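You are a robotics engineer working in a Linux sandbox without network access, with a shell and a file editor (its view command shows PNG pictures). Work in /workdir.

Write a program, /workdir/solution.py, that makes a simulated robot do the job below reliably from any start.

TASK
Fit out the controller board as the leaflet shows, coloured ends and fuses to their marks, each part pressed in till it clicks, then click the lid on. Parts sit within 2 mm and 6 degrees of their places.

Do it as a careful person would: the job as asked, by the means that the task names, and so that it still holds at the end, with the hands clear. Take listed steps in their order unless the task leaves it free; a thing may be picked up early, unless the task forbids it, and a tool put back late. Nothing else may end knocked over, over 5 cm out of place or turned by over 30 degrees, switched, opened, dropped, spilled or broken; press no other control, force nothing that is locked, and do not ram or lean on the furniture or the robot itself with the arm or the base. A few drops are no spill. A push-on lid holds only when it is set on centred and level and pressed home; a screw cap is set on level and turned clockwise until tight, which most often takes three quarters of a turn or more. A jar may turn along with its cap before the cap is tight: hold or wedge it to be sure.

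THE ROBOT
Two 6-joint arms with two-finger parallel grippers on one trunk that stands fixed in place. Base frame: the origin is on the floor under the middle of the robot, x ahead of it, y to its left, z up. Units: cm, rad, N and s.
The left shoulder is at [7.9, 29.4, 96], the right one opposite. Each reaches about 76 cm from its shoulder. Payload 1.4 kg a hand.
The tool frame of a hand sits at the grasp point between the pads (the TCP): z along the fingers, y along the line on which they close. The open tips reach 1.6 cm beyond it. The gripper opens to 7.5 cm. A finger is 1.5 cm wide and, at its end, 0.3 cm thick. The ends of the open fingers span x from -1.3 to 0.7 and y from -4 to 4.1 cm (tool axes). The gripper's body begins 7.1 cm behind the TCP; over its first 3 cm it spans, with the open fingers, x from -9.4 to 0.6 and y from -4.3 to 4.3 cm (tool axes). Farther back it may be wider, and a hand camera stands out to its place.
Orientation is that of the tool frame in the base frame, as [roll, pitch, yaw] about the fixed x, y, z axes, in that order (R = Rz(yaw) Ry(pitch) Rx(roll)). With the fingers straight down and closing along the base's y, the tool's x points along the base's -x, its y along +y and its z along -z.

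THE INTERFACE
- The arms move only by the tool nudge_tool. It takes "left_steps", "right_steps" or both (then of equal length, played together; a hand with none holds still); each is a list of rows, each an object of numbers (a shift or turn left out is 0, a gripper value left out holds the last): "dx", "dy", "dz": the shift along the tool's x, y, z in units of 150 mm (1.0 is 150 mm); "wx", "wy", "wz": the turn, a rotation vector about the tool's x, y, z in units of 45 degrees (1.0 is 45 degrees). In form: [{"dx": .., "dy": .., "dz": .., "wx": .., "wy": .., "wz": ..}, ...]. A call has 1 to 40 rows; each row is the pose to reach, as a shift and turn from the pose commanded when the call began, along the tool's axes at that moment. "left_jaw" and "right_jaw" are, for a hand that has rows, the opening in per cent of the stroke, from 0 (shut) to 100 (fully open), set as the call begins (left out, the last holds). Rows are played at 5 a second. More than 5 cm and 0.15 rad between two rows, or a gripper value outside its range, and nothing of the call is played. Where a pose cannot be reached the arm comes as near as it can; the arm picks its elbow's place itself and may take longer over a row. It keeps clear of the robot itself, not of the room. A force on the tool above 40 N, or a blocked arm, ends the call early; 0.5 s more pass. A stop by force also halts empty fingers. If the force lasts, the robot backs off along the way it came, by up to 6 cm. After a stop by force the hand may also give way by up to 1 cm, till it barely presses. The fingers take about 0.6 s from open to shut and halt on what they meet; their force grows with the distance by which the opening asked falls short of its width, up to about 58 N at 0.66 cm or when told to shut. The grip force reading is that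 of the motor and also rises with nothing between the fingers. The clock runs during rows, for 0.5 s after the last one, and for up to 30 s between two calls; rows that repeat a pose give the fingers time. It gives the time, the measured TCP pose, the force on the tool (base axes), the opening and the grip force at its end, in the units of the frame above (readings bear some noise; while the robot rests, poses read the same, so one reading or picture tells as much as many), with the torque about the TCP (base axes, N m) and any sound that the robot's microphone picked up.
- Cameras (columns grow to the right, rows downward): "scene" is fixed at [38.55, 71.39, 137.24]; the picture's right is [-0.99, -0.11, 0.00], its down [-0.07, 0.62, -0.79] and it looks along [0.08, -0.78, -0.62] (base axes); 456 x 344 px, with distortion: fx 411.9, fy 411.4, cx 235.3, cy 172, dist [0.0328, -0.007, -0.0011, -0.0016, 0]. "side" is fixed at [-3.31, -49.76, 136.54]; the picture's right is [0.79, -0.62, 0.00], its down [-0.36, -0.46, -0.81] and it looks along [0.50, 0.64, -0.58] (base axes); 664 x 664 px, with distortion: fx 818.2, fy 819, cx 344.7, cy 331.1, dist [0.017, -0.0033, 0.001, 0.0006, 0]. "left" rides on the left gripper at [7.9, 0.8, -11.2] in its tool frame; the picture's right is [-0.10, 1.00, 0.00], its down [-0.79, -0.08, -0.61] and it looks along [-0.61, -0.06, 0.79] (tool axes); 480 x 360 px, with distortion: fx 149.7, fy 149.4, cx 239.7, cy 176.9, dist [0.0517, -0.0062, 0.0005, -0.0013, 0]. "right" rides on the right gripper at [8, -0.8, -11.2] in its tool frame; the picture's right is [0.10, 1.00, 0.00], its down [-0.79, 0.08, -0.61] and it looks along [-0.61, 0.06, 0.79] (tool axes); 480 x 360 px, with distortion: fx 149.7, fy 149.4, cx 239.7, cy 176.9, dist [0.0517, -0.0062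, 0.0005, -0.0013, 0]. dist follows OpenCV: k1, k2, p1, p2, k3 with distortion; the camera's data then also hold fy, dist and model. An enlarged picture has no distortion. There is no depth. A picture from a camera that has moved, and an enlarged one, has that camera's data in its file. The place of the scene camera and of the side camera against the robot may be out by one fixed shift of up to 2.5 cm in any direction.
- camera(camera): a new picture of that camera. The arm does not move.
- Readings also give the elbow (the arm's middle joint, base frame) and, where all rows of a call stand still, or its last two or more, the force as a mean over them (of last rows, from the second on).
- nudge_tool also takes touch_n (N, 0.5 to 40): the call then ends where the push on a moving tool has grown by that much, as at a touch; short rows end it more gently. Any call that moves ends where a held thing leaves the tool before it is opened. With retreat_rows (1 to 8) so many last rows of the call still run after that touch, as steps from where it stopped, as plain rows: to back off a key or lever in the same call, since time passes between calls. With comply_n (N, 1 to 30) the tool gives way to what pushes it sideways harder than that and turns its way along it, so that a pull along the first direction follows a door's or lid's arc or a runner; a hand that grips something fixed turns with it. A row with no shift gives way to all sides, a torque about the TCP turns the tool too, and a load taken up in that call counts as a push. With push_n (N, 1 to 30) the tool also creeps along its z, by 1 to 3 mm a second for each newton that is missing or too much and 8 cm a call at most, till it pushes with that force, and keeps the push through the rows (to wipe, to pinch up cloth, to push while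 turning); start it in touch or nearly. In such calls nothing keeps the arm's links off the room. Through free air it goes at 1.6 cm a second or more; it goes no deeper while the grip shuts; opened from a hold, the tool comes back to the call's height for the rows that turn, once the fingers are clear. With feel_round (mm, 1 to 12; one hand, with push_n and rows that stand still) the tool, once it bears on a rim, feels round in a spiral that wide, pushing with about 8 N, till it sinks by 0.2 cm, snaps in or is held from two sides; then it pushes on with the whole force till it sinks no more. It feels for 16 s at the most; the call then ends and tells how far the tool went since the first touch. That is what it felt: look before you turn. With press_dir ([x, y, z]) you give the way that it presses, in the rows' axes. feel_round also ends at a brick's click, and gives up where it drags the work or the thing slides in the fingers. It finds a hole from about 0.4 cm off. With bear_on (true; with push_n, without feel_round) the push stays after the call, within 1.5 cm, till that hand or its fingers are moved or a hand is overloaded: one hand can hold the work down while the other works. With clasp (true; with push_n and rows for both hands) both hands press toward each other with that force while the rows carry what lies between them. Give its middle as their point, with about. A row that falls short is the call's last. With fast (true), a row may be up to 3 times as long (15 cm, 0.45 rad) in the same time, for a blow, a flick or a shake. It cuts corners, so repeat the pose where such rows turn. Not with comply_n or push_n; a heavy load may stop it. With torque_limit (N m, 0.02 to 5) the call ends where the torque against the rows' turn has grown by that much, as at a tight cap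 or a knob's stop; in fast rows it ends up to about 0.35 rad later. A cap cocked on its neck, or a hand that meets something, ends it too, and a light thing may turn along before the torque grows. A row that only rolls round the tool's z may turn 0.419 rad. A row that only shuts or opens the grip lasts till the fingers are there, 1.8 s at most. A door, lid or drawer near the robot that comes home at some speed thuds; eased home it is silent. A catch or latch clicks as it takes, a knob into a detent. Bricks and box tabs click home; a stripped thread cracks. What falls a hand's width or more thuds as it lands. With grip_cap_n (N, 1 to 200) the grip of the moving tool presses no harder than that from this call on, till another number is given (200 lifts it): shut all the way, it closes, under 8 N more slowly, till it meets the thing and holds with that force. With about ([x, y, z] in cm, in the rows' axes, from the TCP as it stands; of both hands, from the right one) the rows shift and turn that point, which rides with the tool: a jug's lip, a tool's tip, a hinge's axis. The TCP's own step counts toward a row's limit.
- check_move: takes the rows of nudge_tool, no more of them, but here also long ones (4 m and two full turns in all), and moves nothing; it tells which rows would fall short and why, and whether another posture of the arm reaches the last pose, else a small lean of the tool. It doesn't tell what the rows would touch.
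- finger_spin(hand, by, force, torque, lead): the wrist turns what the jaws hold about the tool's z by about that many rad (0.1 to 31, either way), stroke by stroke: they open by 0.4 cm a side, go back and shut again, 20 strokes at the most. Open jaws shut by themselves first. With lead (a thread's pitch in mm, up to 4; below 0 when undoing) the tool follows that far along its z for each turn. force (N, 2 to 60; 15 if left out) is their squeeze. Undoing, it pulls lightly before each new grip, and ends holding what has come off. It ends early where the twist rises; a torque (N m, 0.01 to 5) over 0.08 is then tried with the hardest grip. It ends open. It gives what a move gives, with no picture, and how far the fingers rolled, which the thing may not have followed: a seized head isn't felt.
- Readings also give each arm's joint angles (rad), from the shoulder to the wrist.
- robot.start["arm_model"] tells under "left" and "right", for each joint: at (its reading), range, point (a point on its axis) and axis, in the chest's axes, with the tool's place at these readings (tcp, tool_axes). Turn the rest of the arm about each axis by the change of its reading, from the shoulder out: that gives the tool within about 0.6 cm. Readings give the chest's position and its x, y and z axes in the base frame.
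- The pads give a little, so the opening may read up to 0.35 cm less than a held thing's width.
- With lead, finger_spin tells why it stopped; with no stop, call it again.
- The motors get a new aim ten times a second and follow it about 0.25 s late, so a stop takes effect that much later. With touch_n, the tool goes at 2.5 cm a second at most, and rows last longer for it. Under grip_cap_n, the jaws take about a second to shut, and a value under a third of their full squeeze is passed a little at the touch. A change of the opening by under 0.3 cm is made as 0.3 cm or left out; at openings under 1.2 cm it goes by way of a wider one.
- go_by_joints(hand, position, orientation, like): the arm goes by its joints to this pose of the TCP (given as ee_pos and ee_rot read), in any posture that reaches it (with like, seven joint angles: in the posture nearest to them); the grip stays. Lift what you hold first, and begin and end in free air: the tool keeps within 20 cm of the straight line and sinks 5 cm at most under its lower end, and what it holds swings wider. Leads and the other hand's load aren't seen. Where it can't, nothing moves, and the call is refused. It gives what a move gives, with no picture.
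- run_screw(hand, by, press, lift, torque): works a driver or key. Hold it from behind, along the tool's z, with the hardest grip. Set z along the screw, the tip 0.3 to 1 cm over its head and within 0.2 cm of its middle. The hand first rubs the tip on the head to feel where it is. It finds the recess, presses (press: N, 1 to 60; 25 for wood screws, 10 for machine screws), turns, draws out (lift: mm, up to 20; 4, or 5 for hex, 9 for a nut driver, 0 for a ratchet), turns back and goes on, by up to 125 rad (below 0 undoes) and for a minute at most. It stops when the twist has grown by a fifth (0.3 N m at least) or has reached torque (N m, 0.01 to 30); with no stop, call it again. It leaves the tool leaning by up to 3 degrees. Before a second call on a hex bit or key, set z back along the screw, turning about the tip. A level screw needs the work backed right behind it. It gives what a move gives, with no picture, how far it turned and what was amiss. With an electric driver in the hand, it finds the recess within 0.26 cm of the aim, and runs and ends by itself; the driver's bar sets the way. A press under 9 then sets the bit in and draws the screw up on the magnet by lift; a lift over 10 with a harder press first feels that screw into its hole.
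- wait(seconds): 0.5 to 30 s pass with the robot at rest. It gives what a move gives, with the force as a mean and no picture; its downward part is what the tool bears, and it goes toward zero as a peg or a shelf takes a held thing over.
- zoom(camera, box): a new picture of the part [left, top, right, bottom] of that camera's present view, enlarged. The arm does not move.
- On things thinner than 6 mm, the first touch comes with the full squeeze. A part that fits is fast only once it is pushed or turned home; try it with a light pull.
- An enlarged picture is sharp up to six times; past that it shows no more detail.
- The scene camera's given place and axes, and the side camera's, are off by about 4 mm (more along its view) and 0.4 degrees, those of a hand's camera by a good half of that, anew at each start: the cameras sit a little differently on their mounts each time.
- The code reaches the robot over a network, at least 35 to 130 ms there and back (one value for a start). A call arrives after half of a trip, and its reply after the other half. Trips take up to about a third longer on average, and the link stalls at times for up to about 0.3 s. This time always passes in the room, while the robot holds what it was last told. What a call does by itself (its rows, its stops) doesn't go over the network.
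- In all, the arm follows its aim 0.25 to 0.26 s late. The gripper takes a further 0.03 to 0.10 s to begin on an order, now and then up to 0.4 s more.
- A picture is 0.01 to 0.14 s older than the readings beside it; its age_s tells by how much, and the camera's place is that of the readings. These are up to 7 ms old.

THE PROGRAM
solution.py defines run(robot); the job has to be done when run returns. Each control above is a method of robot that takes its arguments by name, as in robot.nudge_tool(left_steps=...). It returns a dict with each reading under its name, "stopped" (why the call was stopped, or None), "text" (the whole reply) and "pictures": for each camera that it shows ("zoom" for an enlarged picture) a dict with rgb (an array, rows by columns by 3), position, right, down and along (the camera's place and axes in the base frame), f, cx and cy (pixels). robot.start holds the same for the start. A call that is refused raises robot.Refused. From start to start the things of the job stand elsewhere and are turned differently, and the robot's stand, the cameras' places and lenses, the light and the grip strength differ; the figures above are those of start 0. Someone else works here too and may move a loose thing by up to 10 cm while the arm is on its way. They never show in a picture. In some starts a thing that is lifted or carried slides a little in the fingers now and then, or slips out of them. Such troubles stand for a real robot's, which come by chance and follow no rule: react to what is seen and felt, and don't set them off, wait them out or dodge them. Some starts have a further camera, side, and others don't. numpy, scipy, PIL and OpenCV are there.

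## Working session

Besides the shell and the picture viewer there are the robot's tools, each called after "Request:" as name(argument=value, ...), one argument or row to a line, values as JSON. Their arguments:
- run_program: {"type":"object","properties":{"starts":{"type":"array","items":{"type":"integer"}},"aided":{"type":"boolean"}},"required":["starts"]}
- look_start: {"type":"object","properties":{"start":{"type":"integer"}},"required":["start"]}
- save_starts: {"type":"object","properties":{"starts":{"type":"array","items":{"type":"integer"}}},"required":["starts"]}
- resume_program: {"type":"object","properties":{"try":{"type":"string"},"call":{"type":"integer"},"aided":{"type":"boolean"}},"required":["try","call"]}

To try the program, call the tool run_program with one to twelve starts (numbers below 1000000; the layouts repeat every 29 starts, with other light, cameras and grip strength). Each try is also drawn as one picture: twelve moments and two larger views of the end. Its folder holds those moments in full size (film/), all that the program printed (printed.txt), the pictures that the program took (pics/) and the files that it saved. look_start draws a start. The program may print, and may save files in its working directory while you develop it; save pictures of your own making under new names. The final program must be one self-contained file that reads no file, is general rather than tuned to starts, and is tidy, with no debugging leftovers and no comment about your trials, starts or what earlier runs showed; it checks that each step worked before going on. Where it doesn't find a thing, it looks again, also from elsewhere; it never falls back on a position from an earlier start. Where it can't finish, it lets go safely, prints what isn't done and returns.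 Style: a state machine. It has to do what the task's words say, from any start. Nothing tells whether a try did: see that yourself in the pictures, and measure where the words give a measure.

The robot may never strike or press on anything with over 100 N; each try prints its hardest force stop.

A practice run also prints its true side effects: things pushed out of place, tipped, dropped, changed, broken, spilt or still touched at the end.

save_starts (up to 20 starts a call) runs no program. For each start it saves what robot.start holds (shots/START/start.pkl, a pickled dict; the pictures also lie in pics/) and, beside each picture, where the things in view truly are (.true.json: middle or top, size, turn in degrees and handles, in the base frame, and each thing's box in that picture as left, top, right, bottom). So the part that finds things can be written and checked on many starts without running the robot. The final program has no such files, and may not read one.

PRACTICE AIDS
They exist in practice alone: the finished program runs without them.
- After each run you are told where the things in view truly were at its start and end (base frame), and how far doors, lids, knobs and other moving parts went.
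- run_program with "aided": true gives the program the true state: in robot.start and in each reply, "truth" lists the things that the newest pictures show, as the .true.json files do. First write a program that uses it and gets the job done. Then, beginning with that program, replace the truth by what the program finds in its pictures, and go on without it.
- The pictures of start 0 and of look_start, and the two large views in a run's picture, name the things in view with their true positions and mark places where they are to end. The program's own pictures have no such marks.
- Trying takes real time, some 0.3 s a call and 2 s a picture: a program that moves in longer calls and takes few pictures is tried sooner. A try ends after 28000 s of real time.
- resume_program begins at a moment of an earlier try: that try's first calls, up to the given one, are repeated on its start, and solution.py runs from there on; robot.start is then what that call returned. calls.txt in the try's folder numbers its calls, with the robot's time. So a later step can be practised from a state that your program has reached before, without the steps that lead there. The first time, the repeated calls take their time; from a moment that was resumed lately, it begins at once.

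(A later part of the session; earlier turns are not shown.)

```bash
cd /workdir && cat src/i_job.py
```

```text
# ----------------------------------------------------------------------------- the job

class GiveUp(Exception):
    """The job cannot be finished."""


class Job:
    """The state machine.  Each state is a method that returns the next one."""

    def __init__(self, robot):
        self.rig = Rig(robot)
        self.scene = Scene(self.rig)
        self.planner = Planner(self.rig, self.scene.board, self.scene.tray)
        self.steps = [[Slot(*entry) for entry in step] for step in LEAFLET]
        self.transfer = self.part = self.arm = self.eye = self.aim = self.hint = self.stalled = None
        self.exits = [self.put_back, self.finish, None]
        self.setbacks = collections.Counter()
        self.clicks = 0

    def run(self):
        state = self.calibrate
        while state:
            try:
                state = state()
            except Interrupted as stop:
                self.stalled, state = stop.args[0], self.recover
            except (GiveUp, self.rig.robot.Refused) as reason:
                print(f"Stopped: {reason}.")
                state = self.exits.pop(0)
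        undone = [slot.kind.name for step in self.steps for slot in step if not slot.part]
        print("Not fitted: " + ", ".join(undone) if undone else "All parts and the lid have clicked in.")

    # ---- moves and looks that the states share

    def setback(self, what, most):
        self.setbacks[what, self.part] += 1
        if self.setbacks[what, self.part] > most:
            raise GiveUp(what)

    def load(self, arm):
        return self.part if arm and self.part and self.part.parent is arm else None

    def travel(self, arm, goal, opening=None):
        """Rise, cross at the least height that clears all things, and come down to goal."""
        load = self.load(arm)
        for height in np.arange(6.0, 14.0, 1.5):
            up, down = (shift(z=max(0.0, self.scene.level + height - apply(T, PINCH)[2])) for T in (arm.pose, goal))
            if not (self.scene.board.parent and self.scene.tray.parent):
                continue
            path = np.array(arm.way(up @ arm.pose, down @ goal, 1.0))
            room = np.min(self.planner.hand_room(path, opening or arm.opening, load))
            if load:
                room = min(room, *(self.planner.gaps(apply(T @ load.local, load.kind.rim), load).min() for T in path))
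            if room > 1.3:
                break
        end = arm.aim(goal)
        arm.glide(up @ arm.command, down @ end, end, hold=4, opening=opening)

    def park(self, arm):
        goal = hand(arm.chain.base + (19, 4 * np.sign(arm.chain.base[1]), 4), 0, 0)
        if norm(arm.pose[:3, 3] - goal[:3, 3]) > 5:
            self.travel(arm, goal)

    def nearest_first(self, point):
        """The arms whose cameras are not covered by the lid, by their distance from a point."""
        arms = [arm for arm in self.rig.arms if self.scene.lid.parent is not arm]
        return sorted(arms, key=lambda arm: norm(point - arm.chain.base))

    def face(self, arm, target, distance, elevation, swing=0.0):
        """Bring a hand's camera to look down at a point, past its fingers."""
        way = target - arm.chain.base
        heading = np.arctan2(way[1], way[0]) + swing
        tool = hand((0, 0, 0), heading, min(75 * DEG - elevation, 32 * DEG))
        eye = target + distance * apply(spin(z=heading), (-np.cos(elevation), 0, np.sin(elevation)))
        goal = shift(*eye - apply(tool, arm.camera.local[:3, 3])) @ tool
        for _ in range(20):
            if arm.slack(goal) < 2:
                inward = arm.chain.base + 30 * way / norm(way) - goal[:3, 3]
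                goal = shift(*inward[:2] / norm(inward[:2])) @ goal
        self.travel(arm, goal, None if self.load(arm) else STROKE)

    def goal(self):
        return self.transfer.ground.pose @ self.transfer.goal @ shift(*self.aim.aside)

    def tool_for(self, height):
        """The tool's pose that holds the part that high over its goal."""
        return self.goal() @ shift(z=height) @ inv(self.part.local)

    def offset(self):
        """The part's pose in the axes of its goal."""
        return inv(self.goal()) @ self.part.pose

    def gaps(self):
        """How far the rim of the part's foot is from its goal at most: sideways and upward."""
        gaps = apply(self.offset(), self.part.kind.rim) - self.part.kind.rim
        return norm(gaps[:, :2], axis=1).max(), gaps[:, 2].max()

    def close_up(self, eye, margin=0.0):
        if self.part.kind is LID:
            return eye.snap(self.part.corners(1.0 + margin))
        return eye.snap(around(apply(self.part.pose, (0, 0, 0.7)), 3.8 + margin))

    def slip_doubt(self, slide, turn_deg, sink=0.0):
        """The covariance of the held part's sliding, turning and sinking between the pads."""
        rates = adjoint(inv(self.part.local) @ shift(*PINCH))
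        spread = doubt(np.minimum(slide, (1, 0.04, 1)), np.minimum(turn_deg, (1, 90, 1)))
        down = np.r_[sink * self.part.pose[2, :3], 0, 0, 0]
        return rates @ spread @ rates.T + np.outer(down, down)

    def track(self, view, only_jump):
        """Follow the held part.  That it has turned in the fingers is believed only if that fits far better."""
        share = self.rig.observe(self.eye, view, self.part, 0.35, self.slip_doubt(0.03, 0.3, 0.2), only_jump).share
        if share < 0.6:
            self.rig.observe(self.eye, view, self.part, max(share + 0.15, 0.5), self.slip_doubt(0.2, 6), True)

    def watch(self):
        """Look at the held part and, unless the lid shades it, at the board; tell whether that is still there."""
        view, steady = self.close_up(self.eye), True
        if self.eye is self.arm:
            self.scene.board.loosen(doubt((0.015, 0.015, 0), (0, 0, 0.05)))
            steady = self.rig.observe(self.eye, view, self.scene.board, 0.35, doubt((0.25, 0.25, 0), (0, 0, 1.5))).found
        else:
            self.part.loosen(doubt(0.05, 0.3))
        self.track(view, self.eye is self.arm)
        return steady

    def overlook(self, arm, point, swing=0.0):
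        self.park(self.rig.other(arm))
        self.face(arm, np.array([*point[:2], self.scene.level]), 37, 57 * DEG, swing)

    def locate(self, thing):
        """Find the board, the tray or the lid: roughly in a wide view, then from over it."""
        for swing, arm in itertools.product((0.0, 0.5, -0.5), self.nearest_first(self.eye.chain.base)):
            ahead = arm.chain.base * (1, 0.4, 1) + (40, 0, 0)
            thing.parent = None
            self.overlook(arm, ahead, swing)
            view = arm.snap(around(arm.pose[:3, 3], 30))
            for match in self.scene.seek_large(arm, view, thing, ahead * (1, 0, 1), 45)[:2]:
                self.eye = self.nearest_first(match.pose[:3, 3])[0]
                self.overlook(self.eye, match.pose[:3, 3], swing)
                self.scene.rest(thing, match.pose, VAGUE)
                if self.scene.confirm_large(self.eye, thing):
                    return
                thing.parent = None
        raise GiveUp("the board, the tray or the lid is not to be seen")

    def holding(self):
        return self.arm.opening > 0.6 * self.transfer.grasp.width

    def pinch(self):
        """Shut the fingers on the part, which they centre and square; tell whether they have it."""
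        arm, part, grasp = self.arm, self.part, self.transfer.grasp
        arm.grip(0, 7)
        if abs(arm.opening - grasp.width) > 0.25:
            return False
        pads = inv(arm.pose @ shift(*PINCH))
        planned = inv(grasp.tool @ shift(*PINCH))
        held = twisted(twist_of(pads @ part.pose @ inv(planned)) * (1, 0, 1, 0, 1, 0)) @ planned
        if part.shape is not part.kind.shape:
            self.scene.holders[part.kind].place(self.scene.table, part.local, RESTING)
            part.shape = part.kind.shape
        part.place(arm, shift(*PINCH) @ held, doubt(0, 0))
        part.loosen(self.slip_doubt(0.06, 1.5))
        return True

    def ease_off(self):
        with contextlib.suppress(Interrupted):
            self.arm.move(self.arm.pose, pace=0.6, hold=2)

    # ---- the states

    def calibrate(self):
        """Let each hand's camera see its own open fingers."""
        for self.eye in self.rig.arms[::-1]:
            for swing in (0.0, 0.5, -0.5):
                self.overlook(self.eye, self.eye.chain.base * (1, 0.4, 1) + (40, 0, 0), swing)
                if self.rig.observe_fingers(self.eye).found:
                    break
            else:
                raise GiveUp(f"the {self.eye.side} camera does not show its fingers")
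        return self.survey

    def survey(self):
        """Find the large things, and let both hands see them so that they agree on where they are."""
        scene = self.scene
        large = (scene.board, scene.lid, scene.tray)
        for thing in large:
            if not thing.parent:
                self.locate(thing)
        self.hint = (2 * scene.tray.middle + scene.board.middle) / 3
        for self.eye in (self.eye, self.rig.other(self.eye)):
            self.overlook(self.eye, self.hint)
            for thing in large[::-1]:
                self.rig.observe(self.eye, self.eye.snap(thing.corners(3.0)), thing, 0.5)
        return self.search

    def search(self):
        """Look for the missing parts around the hint, from one place after another."""
        steps = sorted(itertools.product((0, -13, 13), (0, 13, -13), (0,)), key=lambda step: abs(step[0]) + 1.1 * abs(step[1]))
        for swing, arm in itertools.product((0.0, 0.6, -0.6), (self.eye, self.rig.other(self.eye))):
            if self.scene.missing():
                self.overlook(arm, self.hint, swing)
            for step in steps:
                if self.scene.missing():
                    self.scene.spot_parts(arm, self.hint + step)
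        return self.choose

    def choose(self):
        """Plan the next carry within the leaflet's first step that is not yet done."""
        slots = next(filter(None, ([slot for slot in step if not slot.part] for step in self.steps)), None)
        if not slots or self.put_back not in self.exits:
            return self.finish
        kinds = [slot.kind for slot in slots]
        held = self.load(self.arm)
        parts = [part for part in self.scene.parts if part.kind in kinds and part.parent is self.scene.table]
        transfer = self.planner.plan([held] if held else parts, slots) if held or parts else None
        if not transfer:
            self.setback(f"no {kinds[0].name} can be found and brought to its place", 1)
            return self.survey
        self.transfer, self.part, self.arm = transfer, transfer.part, transfer.arm
        self.eye = self.arm
        return self.carry if held else self.approach

    def approach(self):
        """Hover over the part and see that it is still there."""
        arm, part, grasp = self.arm, self.part, self.transfer.grasp
        self.park(self.rig.other(arm))
        self.travel(arm, shift(z=3.8) @ part.pose @ grasp.tool, grasp.width + 1.3)
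        trouble = f"the {part.kind.name} is not where it was seen"
        if self.scene.confirm(arm, self.close_up(arm, 0.8), part, 0.42 if self.setbacks[trouble, part] else 0.57):
            off = twist_of(inv(arm.pose) @ shift(z=3.8) @ part.pose @ grasp.tool)
            if norm(off[:3]) < 2.5 and norm(off[3:]) < 15 * DEG:
                return self.straddle
            self.setback(f"the hand does not get over the {part.kind.name}", 3)
            return self.choose
        self.setback(trouble, 5)
        return self.forget

    def forget(self):
        """Seek the part anew, and think less of the way in which it was to be held."""
        self.planner.fumbles[self.part, self.arm, self.transfer.grasp.heading] += 1
        self.hint, self.part.parent = self.part.middle, None
        return self.survey if self.part.kind is LID else self.search

    def straddle(self):
        """Bring the open fingers down on both sides of the part."""
        arm, part, grasp = self.arm, self.part, self.transfer.grasp
        for tries, height in enumerate([1.7, 0.5] + [0.0] * 7):
            arm.move(shift(z=height) @ part.pose @ grasp.tool, pace=0.7, hold=2)
            if not self.rig.observe(arm, self.close_up(arm), part, 0.35, RESTING).found:
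                break
            off = (apply(arm.pose, PINCH) - apply(part.pose @ grasp.tool, PINCH)) / (0.06 + 0.03 * tries)
            if height == 0 and abs(off[2]) < 1 and abs(off @ arm.pose[:3, 1]) < 1.2 and norm(off) < 2:
                return self.take
        self.setback(f"the fingers do not get around the {part.kind.name}", 3)
        arm.rise(3.5)
        return self.forget

    def take(self):
        """Grip and lift the part, and see how it lies in the fingers."""
        arm, part = self.arm, self.part
        if not self.pinch():
            self.setback(f"the {part.kind.name} cannot be gripped", 4)
            arm.grip(self.transfer.grasp.width + 1.3)
            arm.rise(3.5)
            return self.forget
        arm.rise(1.5)
        if not self.holding():
            return self.lose
        self.track(self.close_up(arm), False)
        return self.carry

    def carry(self):
        """Bring the part over its goal.  The lid blinds its hand, so the other one watches it."""
        arm = self.eye = self.arm
        self.clicks, self.aim = self.rig.clicks, Aim(self.part.kind)
        self.park(self.rig.other(arm))
        if self.part.kind is LID and self.transfer.slot:
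            self.travel(arm, self.tool_for(9.0))
            self.eye = self.rig.other(arm)
            self.face(self.eye, self.scene.board.middle, 42, 33 * DEG)
        else:
            self.travel(arm, self.tool_for(3.3 if self.transfer.slot or self.part.kind is LID else 6.5))
        if not self.holding():
            return self.lose
        return self.sight if self.transfer.slot else self.set_down

    def sight(self):
        """See that the board is still there, and just where."""
        board, covered = self.scene.board, self.part.kind is LID
        board.loosen(doubt((0.3, 0.3, 0), (0, 0, 1)))
        view = self.eye.snap(board.corners(1.0) if covered else around(apply(board.pose, self.transfer.goal[:3, 3] / 2), 9))
        trouble = "the board does not show under the hand"
        located = self.setbacks[trouble, self.part]
        if self.rig.observe(self.eye, view, board, 0.33 if located else 0.52, doubt((1.0, 1.0, 0), (0, 0, 3))).found:
            return self.align
        self.setback(trouble, 4)
        self.transfer.shun(2.0)
        self.locate(board)
        return self.put_back if located and self.part.kind.stands else self.choose

    def align(self):
        """Line the part up just over the mouth of its socket."""
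        kind = self.part.kind
        hover = 1.7 * kind.play
        for height in ([3.5, 1.4] if kind is LID else [0.9]) + [hover] * 5:
            self.arm.move(self.tool_for(kind.depth + height), pace=0.7, hold=2)
            if not self.holding():
                return self.lose
            if not self.watch():
                self.aim.misses += 1
                return self.retry
            astray, left = self.gaps()
            if astray < 0.9 * kind.play and left < kind.depth + 1.8 * hover:
                break
        return self.press

    def press(self):
        """Set the part in and push it, a little harder each time, till it clicks."""
        arm, kind = self.arm, self.part.kind
        arm.move(self.tool_for(kind.depth - 0.2), pace=0.3, hold=2)
        self.watch()
        tried, first = [], self.gaps()[1]
        for force in (4, 8, 12, 16, 19, 22, 25, 28, 31):
            astray, left = self.gaps()
            tried.append(self.offset()[:2, 3] + self.aim.aside)
            perched = left > min(kind.depth - 0.13, 3 * kind.play) + 0.03 * self.aim.misses
            amiss = (perched and force > (16 if left < first - 0.03 else 12)) or (left < -1.3 * kind.play and force > 22)
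            if amiss or arm.adrift or astray > (1.8 if perched else 2.7) * kind.play:
                self.aim.miss(apply(inv(self.goal()), self.eye.camera.pose[:3, 3]), tried, left)
                return self.retry
            with contextlib.suppress(Interrupted):
                arm.bear(self.tool_for(min(self.offset()[2, 3], kind.depth) - 0.1), self.part.pose[:3, 3], force)
            self.watch()
            if self.rig.clicks > self.clicks and self.gaps()[1] < kind.depth:
                self.transfer.slot.part = self.part
                return self.release
        self.aim.misses += 1
        return self.regrip if self.gaps()[1] < kind.depth / 2 and self.aim.misses % 3 else self.retry

    def regrip(self):
        """The part stands in its socket but is not home: hold it higher, where the fingertips are free."""
        arm, part, board, grasp = self.arm, self.part, self.scene.board, self.transfer.grasp
        self.ease_off()
        part.place(board, inv(board.pose) @ part.pose, doubt(0.1, 1.5))
        arm.grip(arm.opening + 0.7)
        for _ in range(2):
            arm.move(shift(z=0.1) @ part.pose @ grasp.tool, pace=0.5, hold=3)
            self.rig.observe(self.eye, self.close_up(self.eye), part, 0.35)
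        if self.pinch():
            return self.press
        raise GiveUp(f"the {part.kind.name} stands in its socket and cannot be gripped")

    def retry(self):
        """Draw the part out again; now and then take a new hold of it."""
        self.arm.rise(9.0 if self.part.kind is LID else 3.0)
        self.setback(f"the {self.part.kind.name} does not click in", 13)
        self.transfer.shun(0.5)
        return self.put_back if self.aim.misses >= 4 and self.part.kind.stands else self.sight

    def put_back(self):
        """Plan to stand a held part on the tray."""
        for slot in (self.transfer.slot, None) if self.load(self.arm) else ():
            transfer = self.planner.detour(self.part, slot)
            if transfer:
                self.transfer = transfer
                return self.carry
        return self.choose

    def set_down(self):
        """Stand the part on the tray, unless another has come to stand there."""
        arm, part, trouble = self.arm, self.part, "the tray has no free place"
        loose = [thing for thing in self.scene.parts if thing.parent is self.scene.table]
        all_seen = self.setbacks[trouble, part] > 1 and not self.scene.missing()
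        if loose and not all_seen and not self.scene.vacant(arm, part.shape, self.goal()):
            self.setback(trouble, 3)
            for thing in loose:
                thing.parent = None
            return self.survey
        arm.move(self.tool_for(1.5), hold=2)
        self.track(self.close_up(arm), True)
        arm.move(self.tool_for(0.7), pace=0.7, hold=3)
        arm.touch_down([0.45] + [0.15] * 8)
        return self.release

    def release(self):
        """Ease off, open the fingers a little and draw them straight up."""
        arm, part = self.arm, self.part
        if self.transfer.slot:
            self.ease_off()
            part.place(self.scene.board, self.transfer.goal, doubt(0.1, 1.5))
        else:
            self.scene.rest(part, part.pose, RESTING)
        arm.grip(arm.opening + 0.9)
        arm.rise(3.5, hold=2)
        return self.inspect

    def inspect(self):
        """See that the part has stayed where it was left, if need be from farther off."""
        for distance in (0, 22):
            if distance:
                self.face(self.eye, self.part.middle, distance, 55 * DEG)
            view = self.close_up(self.eye)
            if self.transfer.slot and self.eye is self.arm:
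                self.rig.observe(self.eye, view, self.scene.board, 0.35)
            if self.rig.observe(self.eye, view, self.part, 0.35).found:
                return self.choose
        return self.lose

    def lose(self):
        if self.transfer.slot:
            self.transfer.slot.part = None
        self.setback(f"the {self.part.kind.name} keeps slipping away", 3)
        return self.forget

    def recover(self):
        """Back off from whatever cut a move short."""
        self.setback("the arm keeps being stopped", 4)
        self.rig.take(self.rig.robot.wait(seconds=1.0))
        self.stalled.chain.beware(self.stalled.command)
        if self.stalled is self.arm and not self.load(self.arm):
            self.arm.grip(max(self.arm.opening, self.transfer.grasp.width + 1.0))
        self.stalled.rise(3.0)
        if self.load(self.arm) and not self.holding():
            return self.lose
        return self.choose if self.transfer else self.calibrate

    def finish(self):
        """Let go of a part that is still held where it rests on something, and take both hands away."""
        if self.load(self.arm):
            self.arm.touch_down([0.4] * 40)
            self.part.parent = None
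            self.arm.grip(self.arm.opening + 0.9)
        for arm in self.rig.arms:
            self.park(arm)


def run(robot):
    Job(robot).run()
```

```bash
cd /workdir && cat src/f_arm.py src/d_kin.py
```

```text
# ----------------------------------------------------------------------------- arms

STROKE = 7.5
GRIP_FORCE = 40
PINCH = np.array([-0.05, 0.0, 0.85])
OFFSET_SPREAD = np.array([0.7, 1.0, 1.0, 4.0, 2.0, 2.0]) * DEG
PLAY_SPREAD = np.array([0.13, 0.15, 0.15, 0.3, 0.3, 0.3]) * DEG
FRICTION_LAG = np.array([0.05, 0.25, 0.1, 0.42, 0.42, 0.58]) * DEG
GIVE_PER_N_CM = np.array([0.14, 0.14, 0.14, 3.8, 4.0, 5.3]) * DEG / 100


class Interrupted(Exception):
    """A move was cut short."""


class Arm:
    """An arm with its gripper and camera.  Its pose is the belief of where the tool truly is."""

    def __init__(self, rig, side):
        self.rig, self.side, self.belief = rig, side, rig.belief
        self.chain = Chain(rig.robot.start, side)
        self.command, self.adrift = self.reading(), False
        self.angles = self.chain.joints(self.command)
        self.errors = np.zeros(15)
        self.span = self.belief.add(np.diag(np.r_[1.5, 0.7, 0.7, OFFSET_SPREAD, PLAY_SPREAD] ** 2), self.correct)
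        self.lens = rig.robot.start["pictures"][side]
        self.camera = Frame(self.belief, inv(self.command) @ picture_pose(self.lens), doubt(0.3, 0.3), self)
        self.correct(self.errors)

    def correct(self, step):
        """The errors are a shift of the whole arm, lasting joint offsets and passing ones."""
        self.errors = self.errors + step
        T, self.joint_rates = self.chain.forward(self.angles + self.errors[3:9] + self.errors[9:])
        self.pose = shift(*self.errors[:3]) @ T

    def rates(self):
        shifts = np.r_[self.pose[:3, :3].T, np.zeros((3, 3))]
        return self.belief.rates(self.span, np.c_[shifts, self.joint_rates, self.joint_rates])

    def read(self, name):
        return self.rig.readings[f"{self.side}_{name}"]

    def reading(self):
        return pose(Rotation.from_euler("xyz", self.read("ee_rot")).as_matrix(), self.read("ee_pos"))

    @property
    def opening(self):
        return self.read("grip_width")

    @property
    def push(self):
        """The upward force on the tool."""
        return self.rig.readings.get(f"{self.side}_mean force", self.read("wrist_force"))[2]

    def follow(self):
        """Take in a new reading; the passing errors are forgotten as the arm moves on."""
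        angles = self.chain.joints(self.reading())
        travel = abs(angles - self.angles).max()
        keep = np.exp(-min(travel / 0.02, 0.12) - travel / 0.5)
        self.angles = angles
        self.belief.fade(self.span, np.r_[np.ones(9), np.full(6, keep)],
                         np.diag(np.r_[np.full(3, 0.03 ** 2 * travel), PLAY_SPREAD ** 2 * 0.2 * travel,
                                       PLAY_SPREAD ** 2 * (1 - keep ** 2)]))
        self.correct(np.r_[np.zeros(9), (keep - 1) * self.errors[9:]])

    def slack(self, goals):
        return self.chain.slack(shift(*-self.errors[:3]) @ goals, self.errors[3:9])

    def angles_for(self, goal):
        return self.chain.joints(self.chain.bent(shift(*-self.errors[:3]) @ goal)) - self.errors[3:9] - self.errors[9:]

    def aim(self, goal):
        """The command that brings the tool to goal, with a lead against each joint's friction."""
        angles = self.angles_for(goal)
        return self.chain.forward(angles + FRICTION_LAG * np.tanh(3 * (angles - self.angles) / FRICTION_LAG))[0]

    def play(self, commands, opening=None, **options):
        """Command one pose after another; tell whether the arm could follow them all."""
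        units = np.r_[15.0, 15.0, 15.0, np.full(3, np.pi / 4)]
        rows = [dict(zip(("dx", "dy", "dz", "wx", "wy", "wz"), map(float, twist_of(inv(self.command) @ T) / units)))
                for T in commands]
        options[f"{self.side}_steps"] = rows
        if opening is not None:
            options[f"{self.side}_jaw"] = float(np.clip(100 * opening / STROKE, 0, 100))
        reply = self.rig.take(self.rig.robot.nudge_tool(**options))
        self.command = commands[-1]
        if reply["stopped"]:
            self.command, self.adrift = self.reading(), True
            raise Interrupted(self)
        return "out of reach" not in reply["text"]

    def way(self, start, end, pace):
        """Eased rows, of pace (cm) at most, straight for the pads and within the wrist's range."""
        first, last = self.chain.joints(start), self.chain.joints(end)
        gap = apply(end, PINCH) - apply(start, PINCH)
        knots = [start] + [self.chain.forward(first + u * (last - first))[0] for u in (0.25, 0.5, 0.75)] + [end]
        if abs(last - first).max() < 0.5:
            knots = [start, end]
        turn = max(norm(rotation_vector(inv(A) @ B)) for A, B in zip(knots, knots[1:])) * (len(knots) - 1)
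        count = int(1.5 * max(norm(gap) / pace, turn / 0.14, abs(last - first).max() / 0.14)) + 1
        rows = []
        for u in np.arange(1, count + 1) / count:
            eased = u * u * (3 - 2 * u)
            knot = min(int(eased * (len(knots) - 1)), len(knots) - 2)
            turned = between(knots[knot], knots[knot + 1], eased * (len(knots) - 1) - knot)
            rows.append(pose(turned[:3, :3], apply(start, PINCH) + eased * gap) @ shift(*-PINCH))
        return rows

    def glide(self, *commands, pace=2.5, hold=1, **options):
        """Command straight moves from one pose to the next."""
        commands = [self.chain.bent(T) for T in commands]
        rows = [self.chain.bent(row) for A, B in zip((self.command, *commands), commands) for row in self.way(A, B, pace)]
        rows += rows[-1:] * hold
        while rows:
            followed, rows = self.play(rows[:40], **options), rows[40:]
            if not followed:
                self.settle()
                rows = rows and self.way(self.command, rows[0], pace) + rows

    def move(self, goal, **options):
        self.glide(self.aim(goal), **options)

    def rise(self, height, **options):
        self.move(shift(z=height) @ self.pose, pace=1.0, **options)
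        if self.adrift:
            self.settle()

    def settle(self):
        """Shake the joints free of friction, so that the reading tells the command that a stop has left."""
        self.command = self.reading()
        swings = np.r_[np.linspace(3, 0, 28) * np.tile((1, 1, -1, -1), 7), 0, 0]
        self.play([self.chain.forward(self.angles + swing * FRICTION_LAG)[0] for swing in swings])
        self.command, self.adrift = self.reading(), False

    def touch_down(self, steps):
        """Go down step by step until something bears the tool."""
        free = self.push
        for step in steps:
            self.glide(shift(z=-step) @ self.command, pace=0.3, hold=3)
            if self.push > max(free, 0) + 2.5:
                break

    def grip(self, opening, rows=4):
        self.play([self.command] * rows, opening, grip_cap_n=GRIP_FORCE)

    def bear(self, goal, point, force):
        """Keep the tool at goal while the soft joints push it straight down through a point.

        A slight side force circles meanwhile, which frees a part that binds.
        """
        angles = self.angles_for(goal)
        levers = (adjoint(shift(*-point) @ self.pose) @ self.joint_rates)[:3]
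        sways = (0.4 + 0.06 * force) * np.r_[np.linspace(1, 0.3, 12), 0, 0, 0] * np.exp(1j * np.pi / 3 * np.arange(15))
        rows = [self.chain.forward(angles + GIVE_PER_N_CM * ((sway.real, sway.imag, -force) @ levers))[0] for sway in sways]
        self.play(self.way(self.command, rows[-1], 0.6) + rows)

    def snap(self, points):
        """An enlarged picture from the hand's camera that takes in those points."""
        whole = np.array(self.lens["rgb"].shape[1::-1])
        seen = apply(inv(self.camera.pose), points)
        rays = seen[:, :2] / np.maximum(seen[:, 2:], 1.0)
        squares = np.minimum((rays ** 2).sum(1, keepdims=True), 3.0)
        k1, k2 = self.lens.get("dist", (0, 0))[:2]
        pixels = rays * (1 + k1 * squares + k2 * squares ** 2) * self.lens["f"] + (self.lens["cx"], self.lens["cy"])
        size = np.rint(whole * np.clip((np.ptp(pixels, axis=0) / whole).max(), 1 / 6, 1))
        corner = np.clip(np.rint((pixels.min(0) + pixels.max(0) - size) / 2), 0, whole - size)
        box = [int(v) for v in (*corner, *(corner + size))]
        return View(self.rig.robot.zoom(camera=self.side, box=box)["pictures"]["zoom"], self.camera.pose)


class Rig:
    """The robot, its latest readings, and the belief about it and the things before it."""

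    def __init__(self, robot):
        self.robot, self.readings = robot, robot.start
        self.belief = Belief()
        self.arms = [Arm(self, side) for side in ("left", "right")]
        self.things = []
        self.clicks = 0

    def other(self, arm):
        return self.arms[arm is self.arms[0]]

    def add(self, shape, kind=None):
        self.things.append(Thing(self.belief, shape, kind))
        return self.things[-1]

    def known(self, *but):
        return [thing for thing in self.things if thing.parent and thing not in but]

    def take(self, reply):
        self.readings = reply
        self.clicks += any(sound in str(reply.get("heard")) for sound in ("snap", "click"))
        for arm in self.arms:
            arm.follow()
        return reply

    def bodies(self, arm, but=None):
        """All that an arm's camera may see, its own hand first, in that camera's axes."""
        eye = inv(arm.camera.pose)
        return ([(finger_shape(one.opening), eye @ one.pose) for one in (arm, self.other(arm))]
                + [(thing.shape, eye @ thing.pose) for thing in self.known(but)])

    def observe(self, arm, view, thing, least=0.45, jump=None, only_jump=False):
        """Fit a thing near where it is believed to be and, if it shows, update the belief.

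        jump is the covariance of a move that it may have made; it counts if the picture speaks for it.
        """
        guess, rates = thing.seen_from(arm.camera)
        spread = self.belief.spread(rates)
        wide = spread if jump is None else spread + jump
        seen = measure(view, thing.shape, guess, wide, self.bodies(arm, thing), least)
        if seen.found:
            if evidence(wide, seen.information, seen.pull) > evidence(spread, seen.information, seen.pull) + 3:
                thing.loosen(jump)
            elif only_jump:
                return seen
            self.belief.update(lambda: thing.seen_from(arm.camera), seen.information, seen.pull)
        return seen

    def observe_fingers(self, arm):
        """Learn from a picture of the fingers how the camera sits on the hand."""
        view = arm.snap(around(arm.pose[:3, 3], 5.5))
        rates = -adjoint(arm.camera.local) @ self.belief.rates(arm.camera.span)
        seen = measure(view, *self.bodies(arm)[0], self.belief.spread(rates), (), 0.55)
        if seen.found:
            self.belief.update(lambda: (inv(arm.camera.local), rates), seen.information, seen.pull)
        return seen


# ----------------------------------------------------------------------------- kinematics

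TURNING = [0, 1, 3, 4, 5, 6]
HAND_CAMERA = np.array([7.9, 0.0, -11.2])


class Chain:
    """The six turning joints of an arm: base, shoulder, elbow, wrist pitch, wrist yaw, roll."""

    def __init__(self, start, side):
        model = start["arm_model"][side]
        chest = pose(np.array(start["chest axes"]).T, start["chest position"])
        self.at = np.array(model["at"])[TURNING]
        self.range = np.array(model["range"])[TURNING]
        self.points = apply(chest, np.array(model["point"])[TURNING])
        axes = np.array(model["axis"])[TURNING] @ chest[:3, :3].T
        self.axes = axes / norm(axes, axis=1)[:, None]
        u, _, vt = np.linalg.svd(np.array(model["tool_axes"]).T)
        self.tool = chest @ pose(u @ vt, model["tcp"])
        self.base, self.reserve = self.points[0], 1.15
        along = np.linalg.lstsq(np.c_[self.axes[4], -self.axes[5]], self.points[5] - self.points[4], rcond=None)[0]
        wrist = self.points[5] + along[1] * self.axes[5]
        self.wrist = apply(inv(self.tool), wrist)
        ahead = np.cross(self.axes[1], (0, 0, 1))
        self.heading = np.arctan2(ahead[1], ahead[0])
        joints = (np.array([*self.points[1:4], wrist]) - self.base) @ (ahead + (0, 0, 1j))
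        self.shoulder, self.links = joints[0], np.diff(joints)
        self.pointing = self.tool[:3, 2] @ (ahead + (0, 0, 1j))

    def forward(self, q):
        """The tool's pose, and per joint the twist of the tool (its own axes) for a unit turn."""
        T, lines = np.eye(4), []
        for point, axis, angle in zip(self.points, self.axes, q - self.at):
            lines.append((apply(T, point), T[:3, :3] @ axis))
            turn = rotation(axis * angle)
            T = T @ pose(turn, point - turn @ point)
        T = T @ self.tool
        points, axes = np.array(lines).transpose(1, 0, 2)
        return T, np.c_[np.cross(axes, T[:3, 3] - points) @ T[:3, :3], axes @ T[:3, :3]].T

    def inverse(self, T):
        """Joint angles (elbow up) for poses of the tool, and the reach (cm) left to spare."""
        R = T[..., :3, :3]
        wrist = R @ self.wrist + T[..., :3, 3] - self.base
        heading = np.arctan2(wrist[..., 1], wrist[..., 0])
        zero = np.zeros_like(heading)
        ahead = np.stack([np.cos(heading), np.sin(heading), zero], -1)
        side = np.stack([-np.sin(heading), np.cos(heading), zero], -1)
        pointing = (R[..., 2] * ahead).sum(-1) + 1j * R[..., 2, 2]
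        pitch = np.angle(pointing / self.pointing)
        goal = (norm(wrist[..., :2], axis=-1) + 1j * wrist[..., 2]
                - self.links[2] * np.exp(1j * pitch) - self.shoulder)
        upper, fore, far = abs(self.links[0]), abs(self.links[1]), abs(goal)
        rise = np.arccos(np.clip((upper ** 2 + far ** 2 - fore ** 2) / (2 * upper * far), -1, 1))
        elbow = upper * np.exp(1j * (np.angle(goal) + rise))
        first, second = np.angle(elbow / self.links[0]), np.angle((goal - elbow) / self.links[1])
        now, then = (side[..., None] * R).sum(-2), self.axes[1] @ self.tool[:3, :3]
        yaw = np.arcsin(np.clip(now[..., 2], -1, 1)) - np.arcsin(then[2])
        roll = np.arctan2(now[..., 0], now[..., 1]) - np.arctan2(then[0], then[1])
        yaw_sense = np.sign(np.cross(self.axes[4], self.tool[:3, 2]) @ self.axes[1])
        change = np.stack([wrap(heading - self.heading) * np.sign(self.axes[0, 2]), -first,
                           wrap(first - second), wrap(second - pitch), yaw * yaw_sense,
                           roll * np.sign(self.axes[5] @ self.tool[:3, 2])], -1)
        return self.at + change, upper + fore - far

    def joints(self, T):
        """The inverse for one pose, polished so that forward gives that pose back."""
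        q = self.inverse(T)[0]
        for _ in range(2):
            here, rates = self.forward(q)
            scale = np.array([1, 1, 1, 25, 25, 25])
            rates = rates * scale[:, None]
            q = q + np.linalg.solve(rates.T @ rates + 0.3 * np.eye(6), rates.T @ (scale * twist_of(inv(here) @ T)))
        return q

    def slack(self, T, offsets):
        """Room that poses leave to the arm's limits, to the trunk and to the shoulder, in cm or tenths of a rad."""
        q, spare = self.inverse(T)
        to_ends = np.minimum(q - offsets - self.range[:, 0], self.range[:, 1] - q + offsets).min(-1)
        wrist, camera = (T[..., :3, :3] @ point + T[..., :3, 3] - self.base for point in (self.wrist, HAND_CAMERA))
        return np.min([spare + 0.8 - self.reserve, 10 * to_ends, np.maximum(wrist[..., 0] - 19.0, wrist[..., 2] - 9.0),
                       norm(camera[..., :2], axis=-1) - 6.0], 0)

    def beware(self, T):
        """A nearly straight elbow makes friction read as a great force, so after a stop there it is kept more bent."""
        self.reserve += 0.3 * (self.inverse(T)[1] < self.reserve + 0.6)

    def bent(self, T):
        """The pose, leant a little and then drawn in, as far as it takes to keep the elbow from straightening."""
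        inward = (self.base - apply(T, self.wrist)) * (1, 1, 0)
        inward /= norm(inward)
        short = max(0.0, self.reserve - self.inverse(T)[1])
        lean = min(short, 1.3)
        tip = apply(T, (0, 0, 2.5))
        return shift(*tip + (short - lean) * inward) @ spin(*np.cross((0, 0, lean / norm(self.wrist)), inward)) @ shift(*-tip) @ T
```

```bash
cd /workdir && grep -n "" runs/025_start142/trace.txt | tail -70 | cut -c1-420; sed -n 530,545p runs/025_start142/calls.txt | cut -c1-300
```

```text
352:    ! 489 heard: snap
353:    p232 board 0.66/111 relay 0.89/79 off[-0.01  0.07 -0.03|-0.1  0.1  0.2] aim[-0.01  0.1 ] held[ 0.02 -0.16  0.12|-0.8 -0.5  0.1] F[ 2.  2. 20.] w1.73
354:  release #490
355:  inspect #493
356:    p233 board 0.65/164 relay 0.96/129 off[-0.00  0.09  0.01| 0.1  0.2  0.4] aim[-0.01  0.1 ] F[ 1.  1. -3.] w2.62
357:  choose #494
358:== radio module right head 180 lean 15 cost 2.5 at [ 35.7 -14.3  74.3] to slot [35.1 11.6]
359:  approach #494
360:    p234 radio 0.85/287 tool[-0.40  0.37  4.43| 1.5  1.5  0.2] F[-0.  0.  2.] w3.62
361:  straddle #496
362:    p235 radio 0.85/309 tool[ 0.04  0.01  1.71| 0.4  0.3  0.0] F[-0.  0.  2.] w3.62
363:    p236 radio 0.68/228 tool[ 0.04  0.01  0.46|-0.0  0.0 -0.0] F[-1. -0.  2.] w3.62
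364:    p237 radio 0.86/213 tool[ 0.04 -0.01 -0.02|-0.2 -0.0 -0.1] F[-1. -0.  2.] w3.62
365:  take #502
366:    p238 radio 0.94/269 held[-0.03  0.03  0.07| 0.7 -0.3 -0.1] F[ 1.  0. -3.] w2.28
367:  carry #505
368:  sight #506
369:    p239 board 0.89/594
370:  align #507
371:    p240 board 0.80/260 radio 0.86/249 off[ 0.04  0.03  1.47| 0.2 -0.0  0.1] held[-0.03  0.03  0.07| 0.7 -0.3 -0.1] F[-0. -1.  2.] w2.28
372:    p241 board 0.78/239 radio 0.88/248 off[-0.06 -0.04  0.98| 0.1  0.1  0.1] held[-0.03  0.03  0.07| 0.7 -0.3 -0.1] F[-0. -0.  2.] w2.28
373:  press #511
374:    p242 board 0.77/210 radio 0.90/257 off[ 0.04 -0.03  0.58| 0.0  0.0  0.2] held[-0.03  0.03  0.07| 0.7 -0.3 -0.1] F[1. 1. 5.] w2.28
375:    p243 board 0.78/211 radio 0.88/247 off[ 0.05 -0.03  0.50|-0.0  0.1  0.2] held[-0.03  0.03  0.07| 0.7 -0.3 -0.1] F[3. 4. 6.] w2.28
376:    p244 board 0.76/199 radio 0.85/240 off[ 0.03 -0.03  0.44|-0.0  0.1  0.2] held[-0.03  0.03  0.07| 0.7 -0.3 -0.1] F[-4. -6.  6.] w2.28
377:    p245 board 0.78/196 radio 0.90/217 off[ 0.03 -0.02  0.32|-0.1  0.0  0.2] held[-0.03  0.03  0.07| 0.7 -0.3 -0.1] F[ 0.  1. 11.] w2.28
378:    ! 520 heard: snap
379:    p246 board 0.79/200 radio 0.90/224 off[ 0.01 -0.01  0.02|-0.1 -0.0  0.1] held[-0.03  0.03  0.07| 0.7 -0.3 -0.1] F[-2. -2. 11.] w2.28
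380:  release #521
381:  inspect #524
382:    p247 board 0.80/271 radio 0.91/290 off[ 0.01 -0.02  0.03| 0.4  0.4 -0.4] F[ 0.  1. -3.] w3.19
383:  choose #525
384:== lid right head 0 lean 25 cost 0.6 at [ 41.1 -25.7  74.2] to slot [41.3 11.7]
385:  approach #525
386:    p248 lid 0.98/209 tool[ 0.41  0.30  4.12| 0.4 -0.6  0.3] F[ 4.  1. -1.] w6.19
387:  straddle #527
388:    p249 lid 0.98/249 tool[ 0.01 -0.05  1.76| 0.2 -0.1 -0.1] F[-0. -0.  3.] w6.19
389:    p250 lid 0.97/298 tool[-0.06 -0.04  0.59| 0.1 -0.1 -0.0] F[-0. -0.  3.] w6.19
390:    p251 lid 0.97/310 tool[-0.03  0.01 -0.02| 0.1 -0.1  0.1] F[ 0. -1.  2.] w6.19
391:  take #533
392:    p252 lid 0.97/313 held[ 0.05 -0.05  0.11|-0.4  0.1 -0.1] F[ 0.  0. -5.] w4.97
393:  carry #536
394:    ! 538 left hand out of reach, approached as far as the arm can: row 8 (row 8: the arm would meet the robot's body; short by 0.9 cm and 0.052 rad) / stops so far: 1, the hardest at 64 N / stopped in row 9 (l
395:  recover #538
396:  choose #541
397:  carry #541
398:    ! 544 left hand out of reach, approached as far as the arm can: row 8 (row 8: the arm would meet the robot's body; short by 0.8 cm and 0.052 rad) / stops so far: 2, the hardest at 64 N / stopped in row 9 (l
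399:  recover #544
400:  choose #547
401:  carry #547
402:    ! 550 left hand out of reach, approached as far as the arm can: row 8 (row 8: the arm would meet the robot's body; short by 0.8 cm and 0.052 rad) / stops so far: 3, the hardest at 64 N / stopped in row 9 (l
403:  recover #550
404:  choose #553
405:  carry #553
406:    ! 556 left hand out of reach, approached as far as the arm can: row 8 (row 8: the arm would meet the robot's body; short by 0.8 cm and 0.052 rad) / stops so far: 4, the hardest at 64 N / stopped in row 9 (l
407:  recover #556
408:  choose #559
409:  carry #559
410:    ! 562 left hand out of reach, approached as far as the arm can: row 8 (row 8: the arm would meet the robot's body; short by 0.8 cm and 0.052 rad) / stops so far: 5, the hardest at 64 N / stopped in row 9 (l
411:  recover #562
412:  put_back #562
413:  carry #562
414:  set_down #564
415:    p253 lid 0.95/299 off[-0.84  0.96  0.87| 1.9  1.4  0.6] held[ 0.05 -0.05  0.11|-0.4  0.1 -0.1] F[-0. -0.  1.] w4.97
416:  release #569
417:  inspect #571
418:    p254 lid 0.98/281 tool[-0.52  1.35  2.70| 4.3  0.7  0.2] F[ 0.  0. -3.] w5.88
419:  choose #572
420:  finish #572
421:cpu 92.720687789 pics 254
530 948.0 s nudge_tool
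531 948.2 s zoom
532 949.7 s nudge_tool
533 949.8 s zoom
534 952.3 s nudge_tool
535 953.8 s nudge_tool
536 954.0 s zoom
537 960.6 s nudge_tool
538 963.4 s nudge_tool
539 965.1 s wait
540 966.9 s nudge_tool
541 973.6 s nudge_tool
542 976.6 s nudge_tool
543 978.7 s nudge_tool
544 981.2 s nudge_tool
545 982.8 s wait
```

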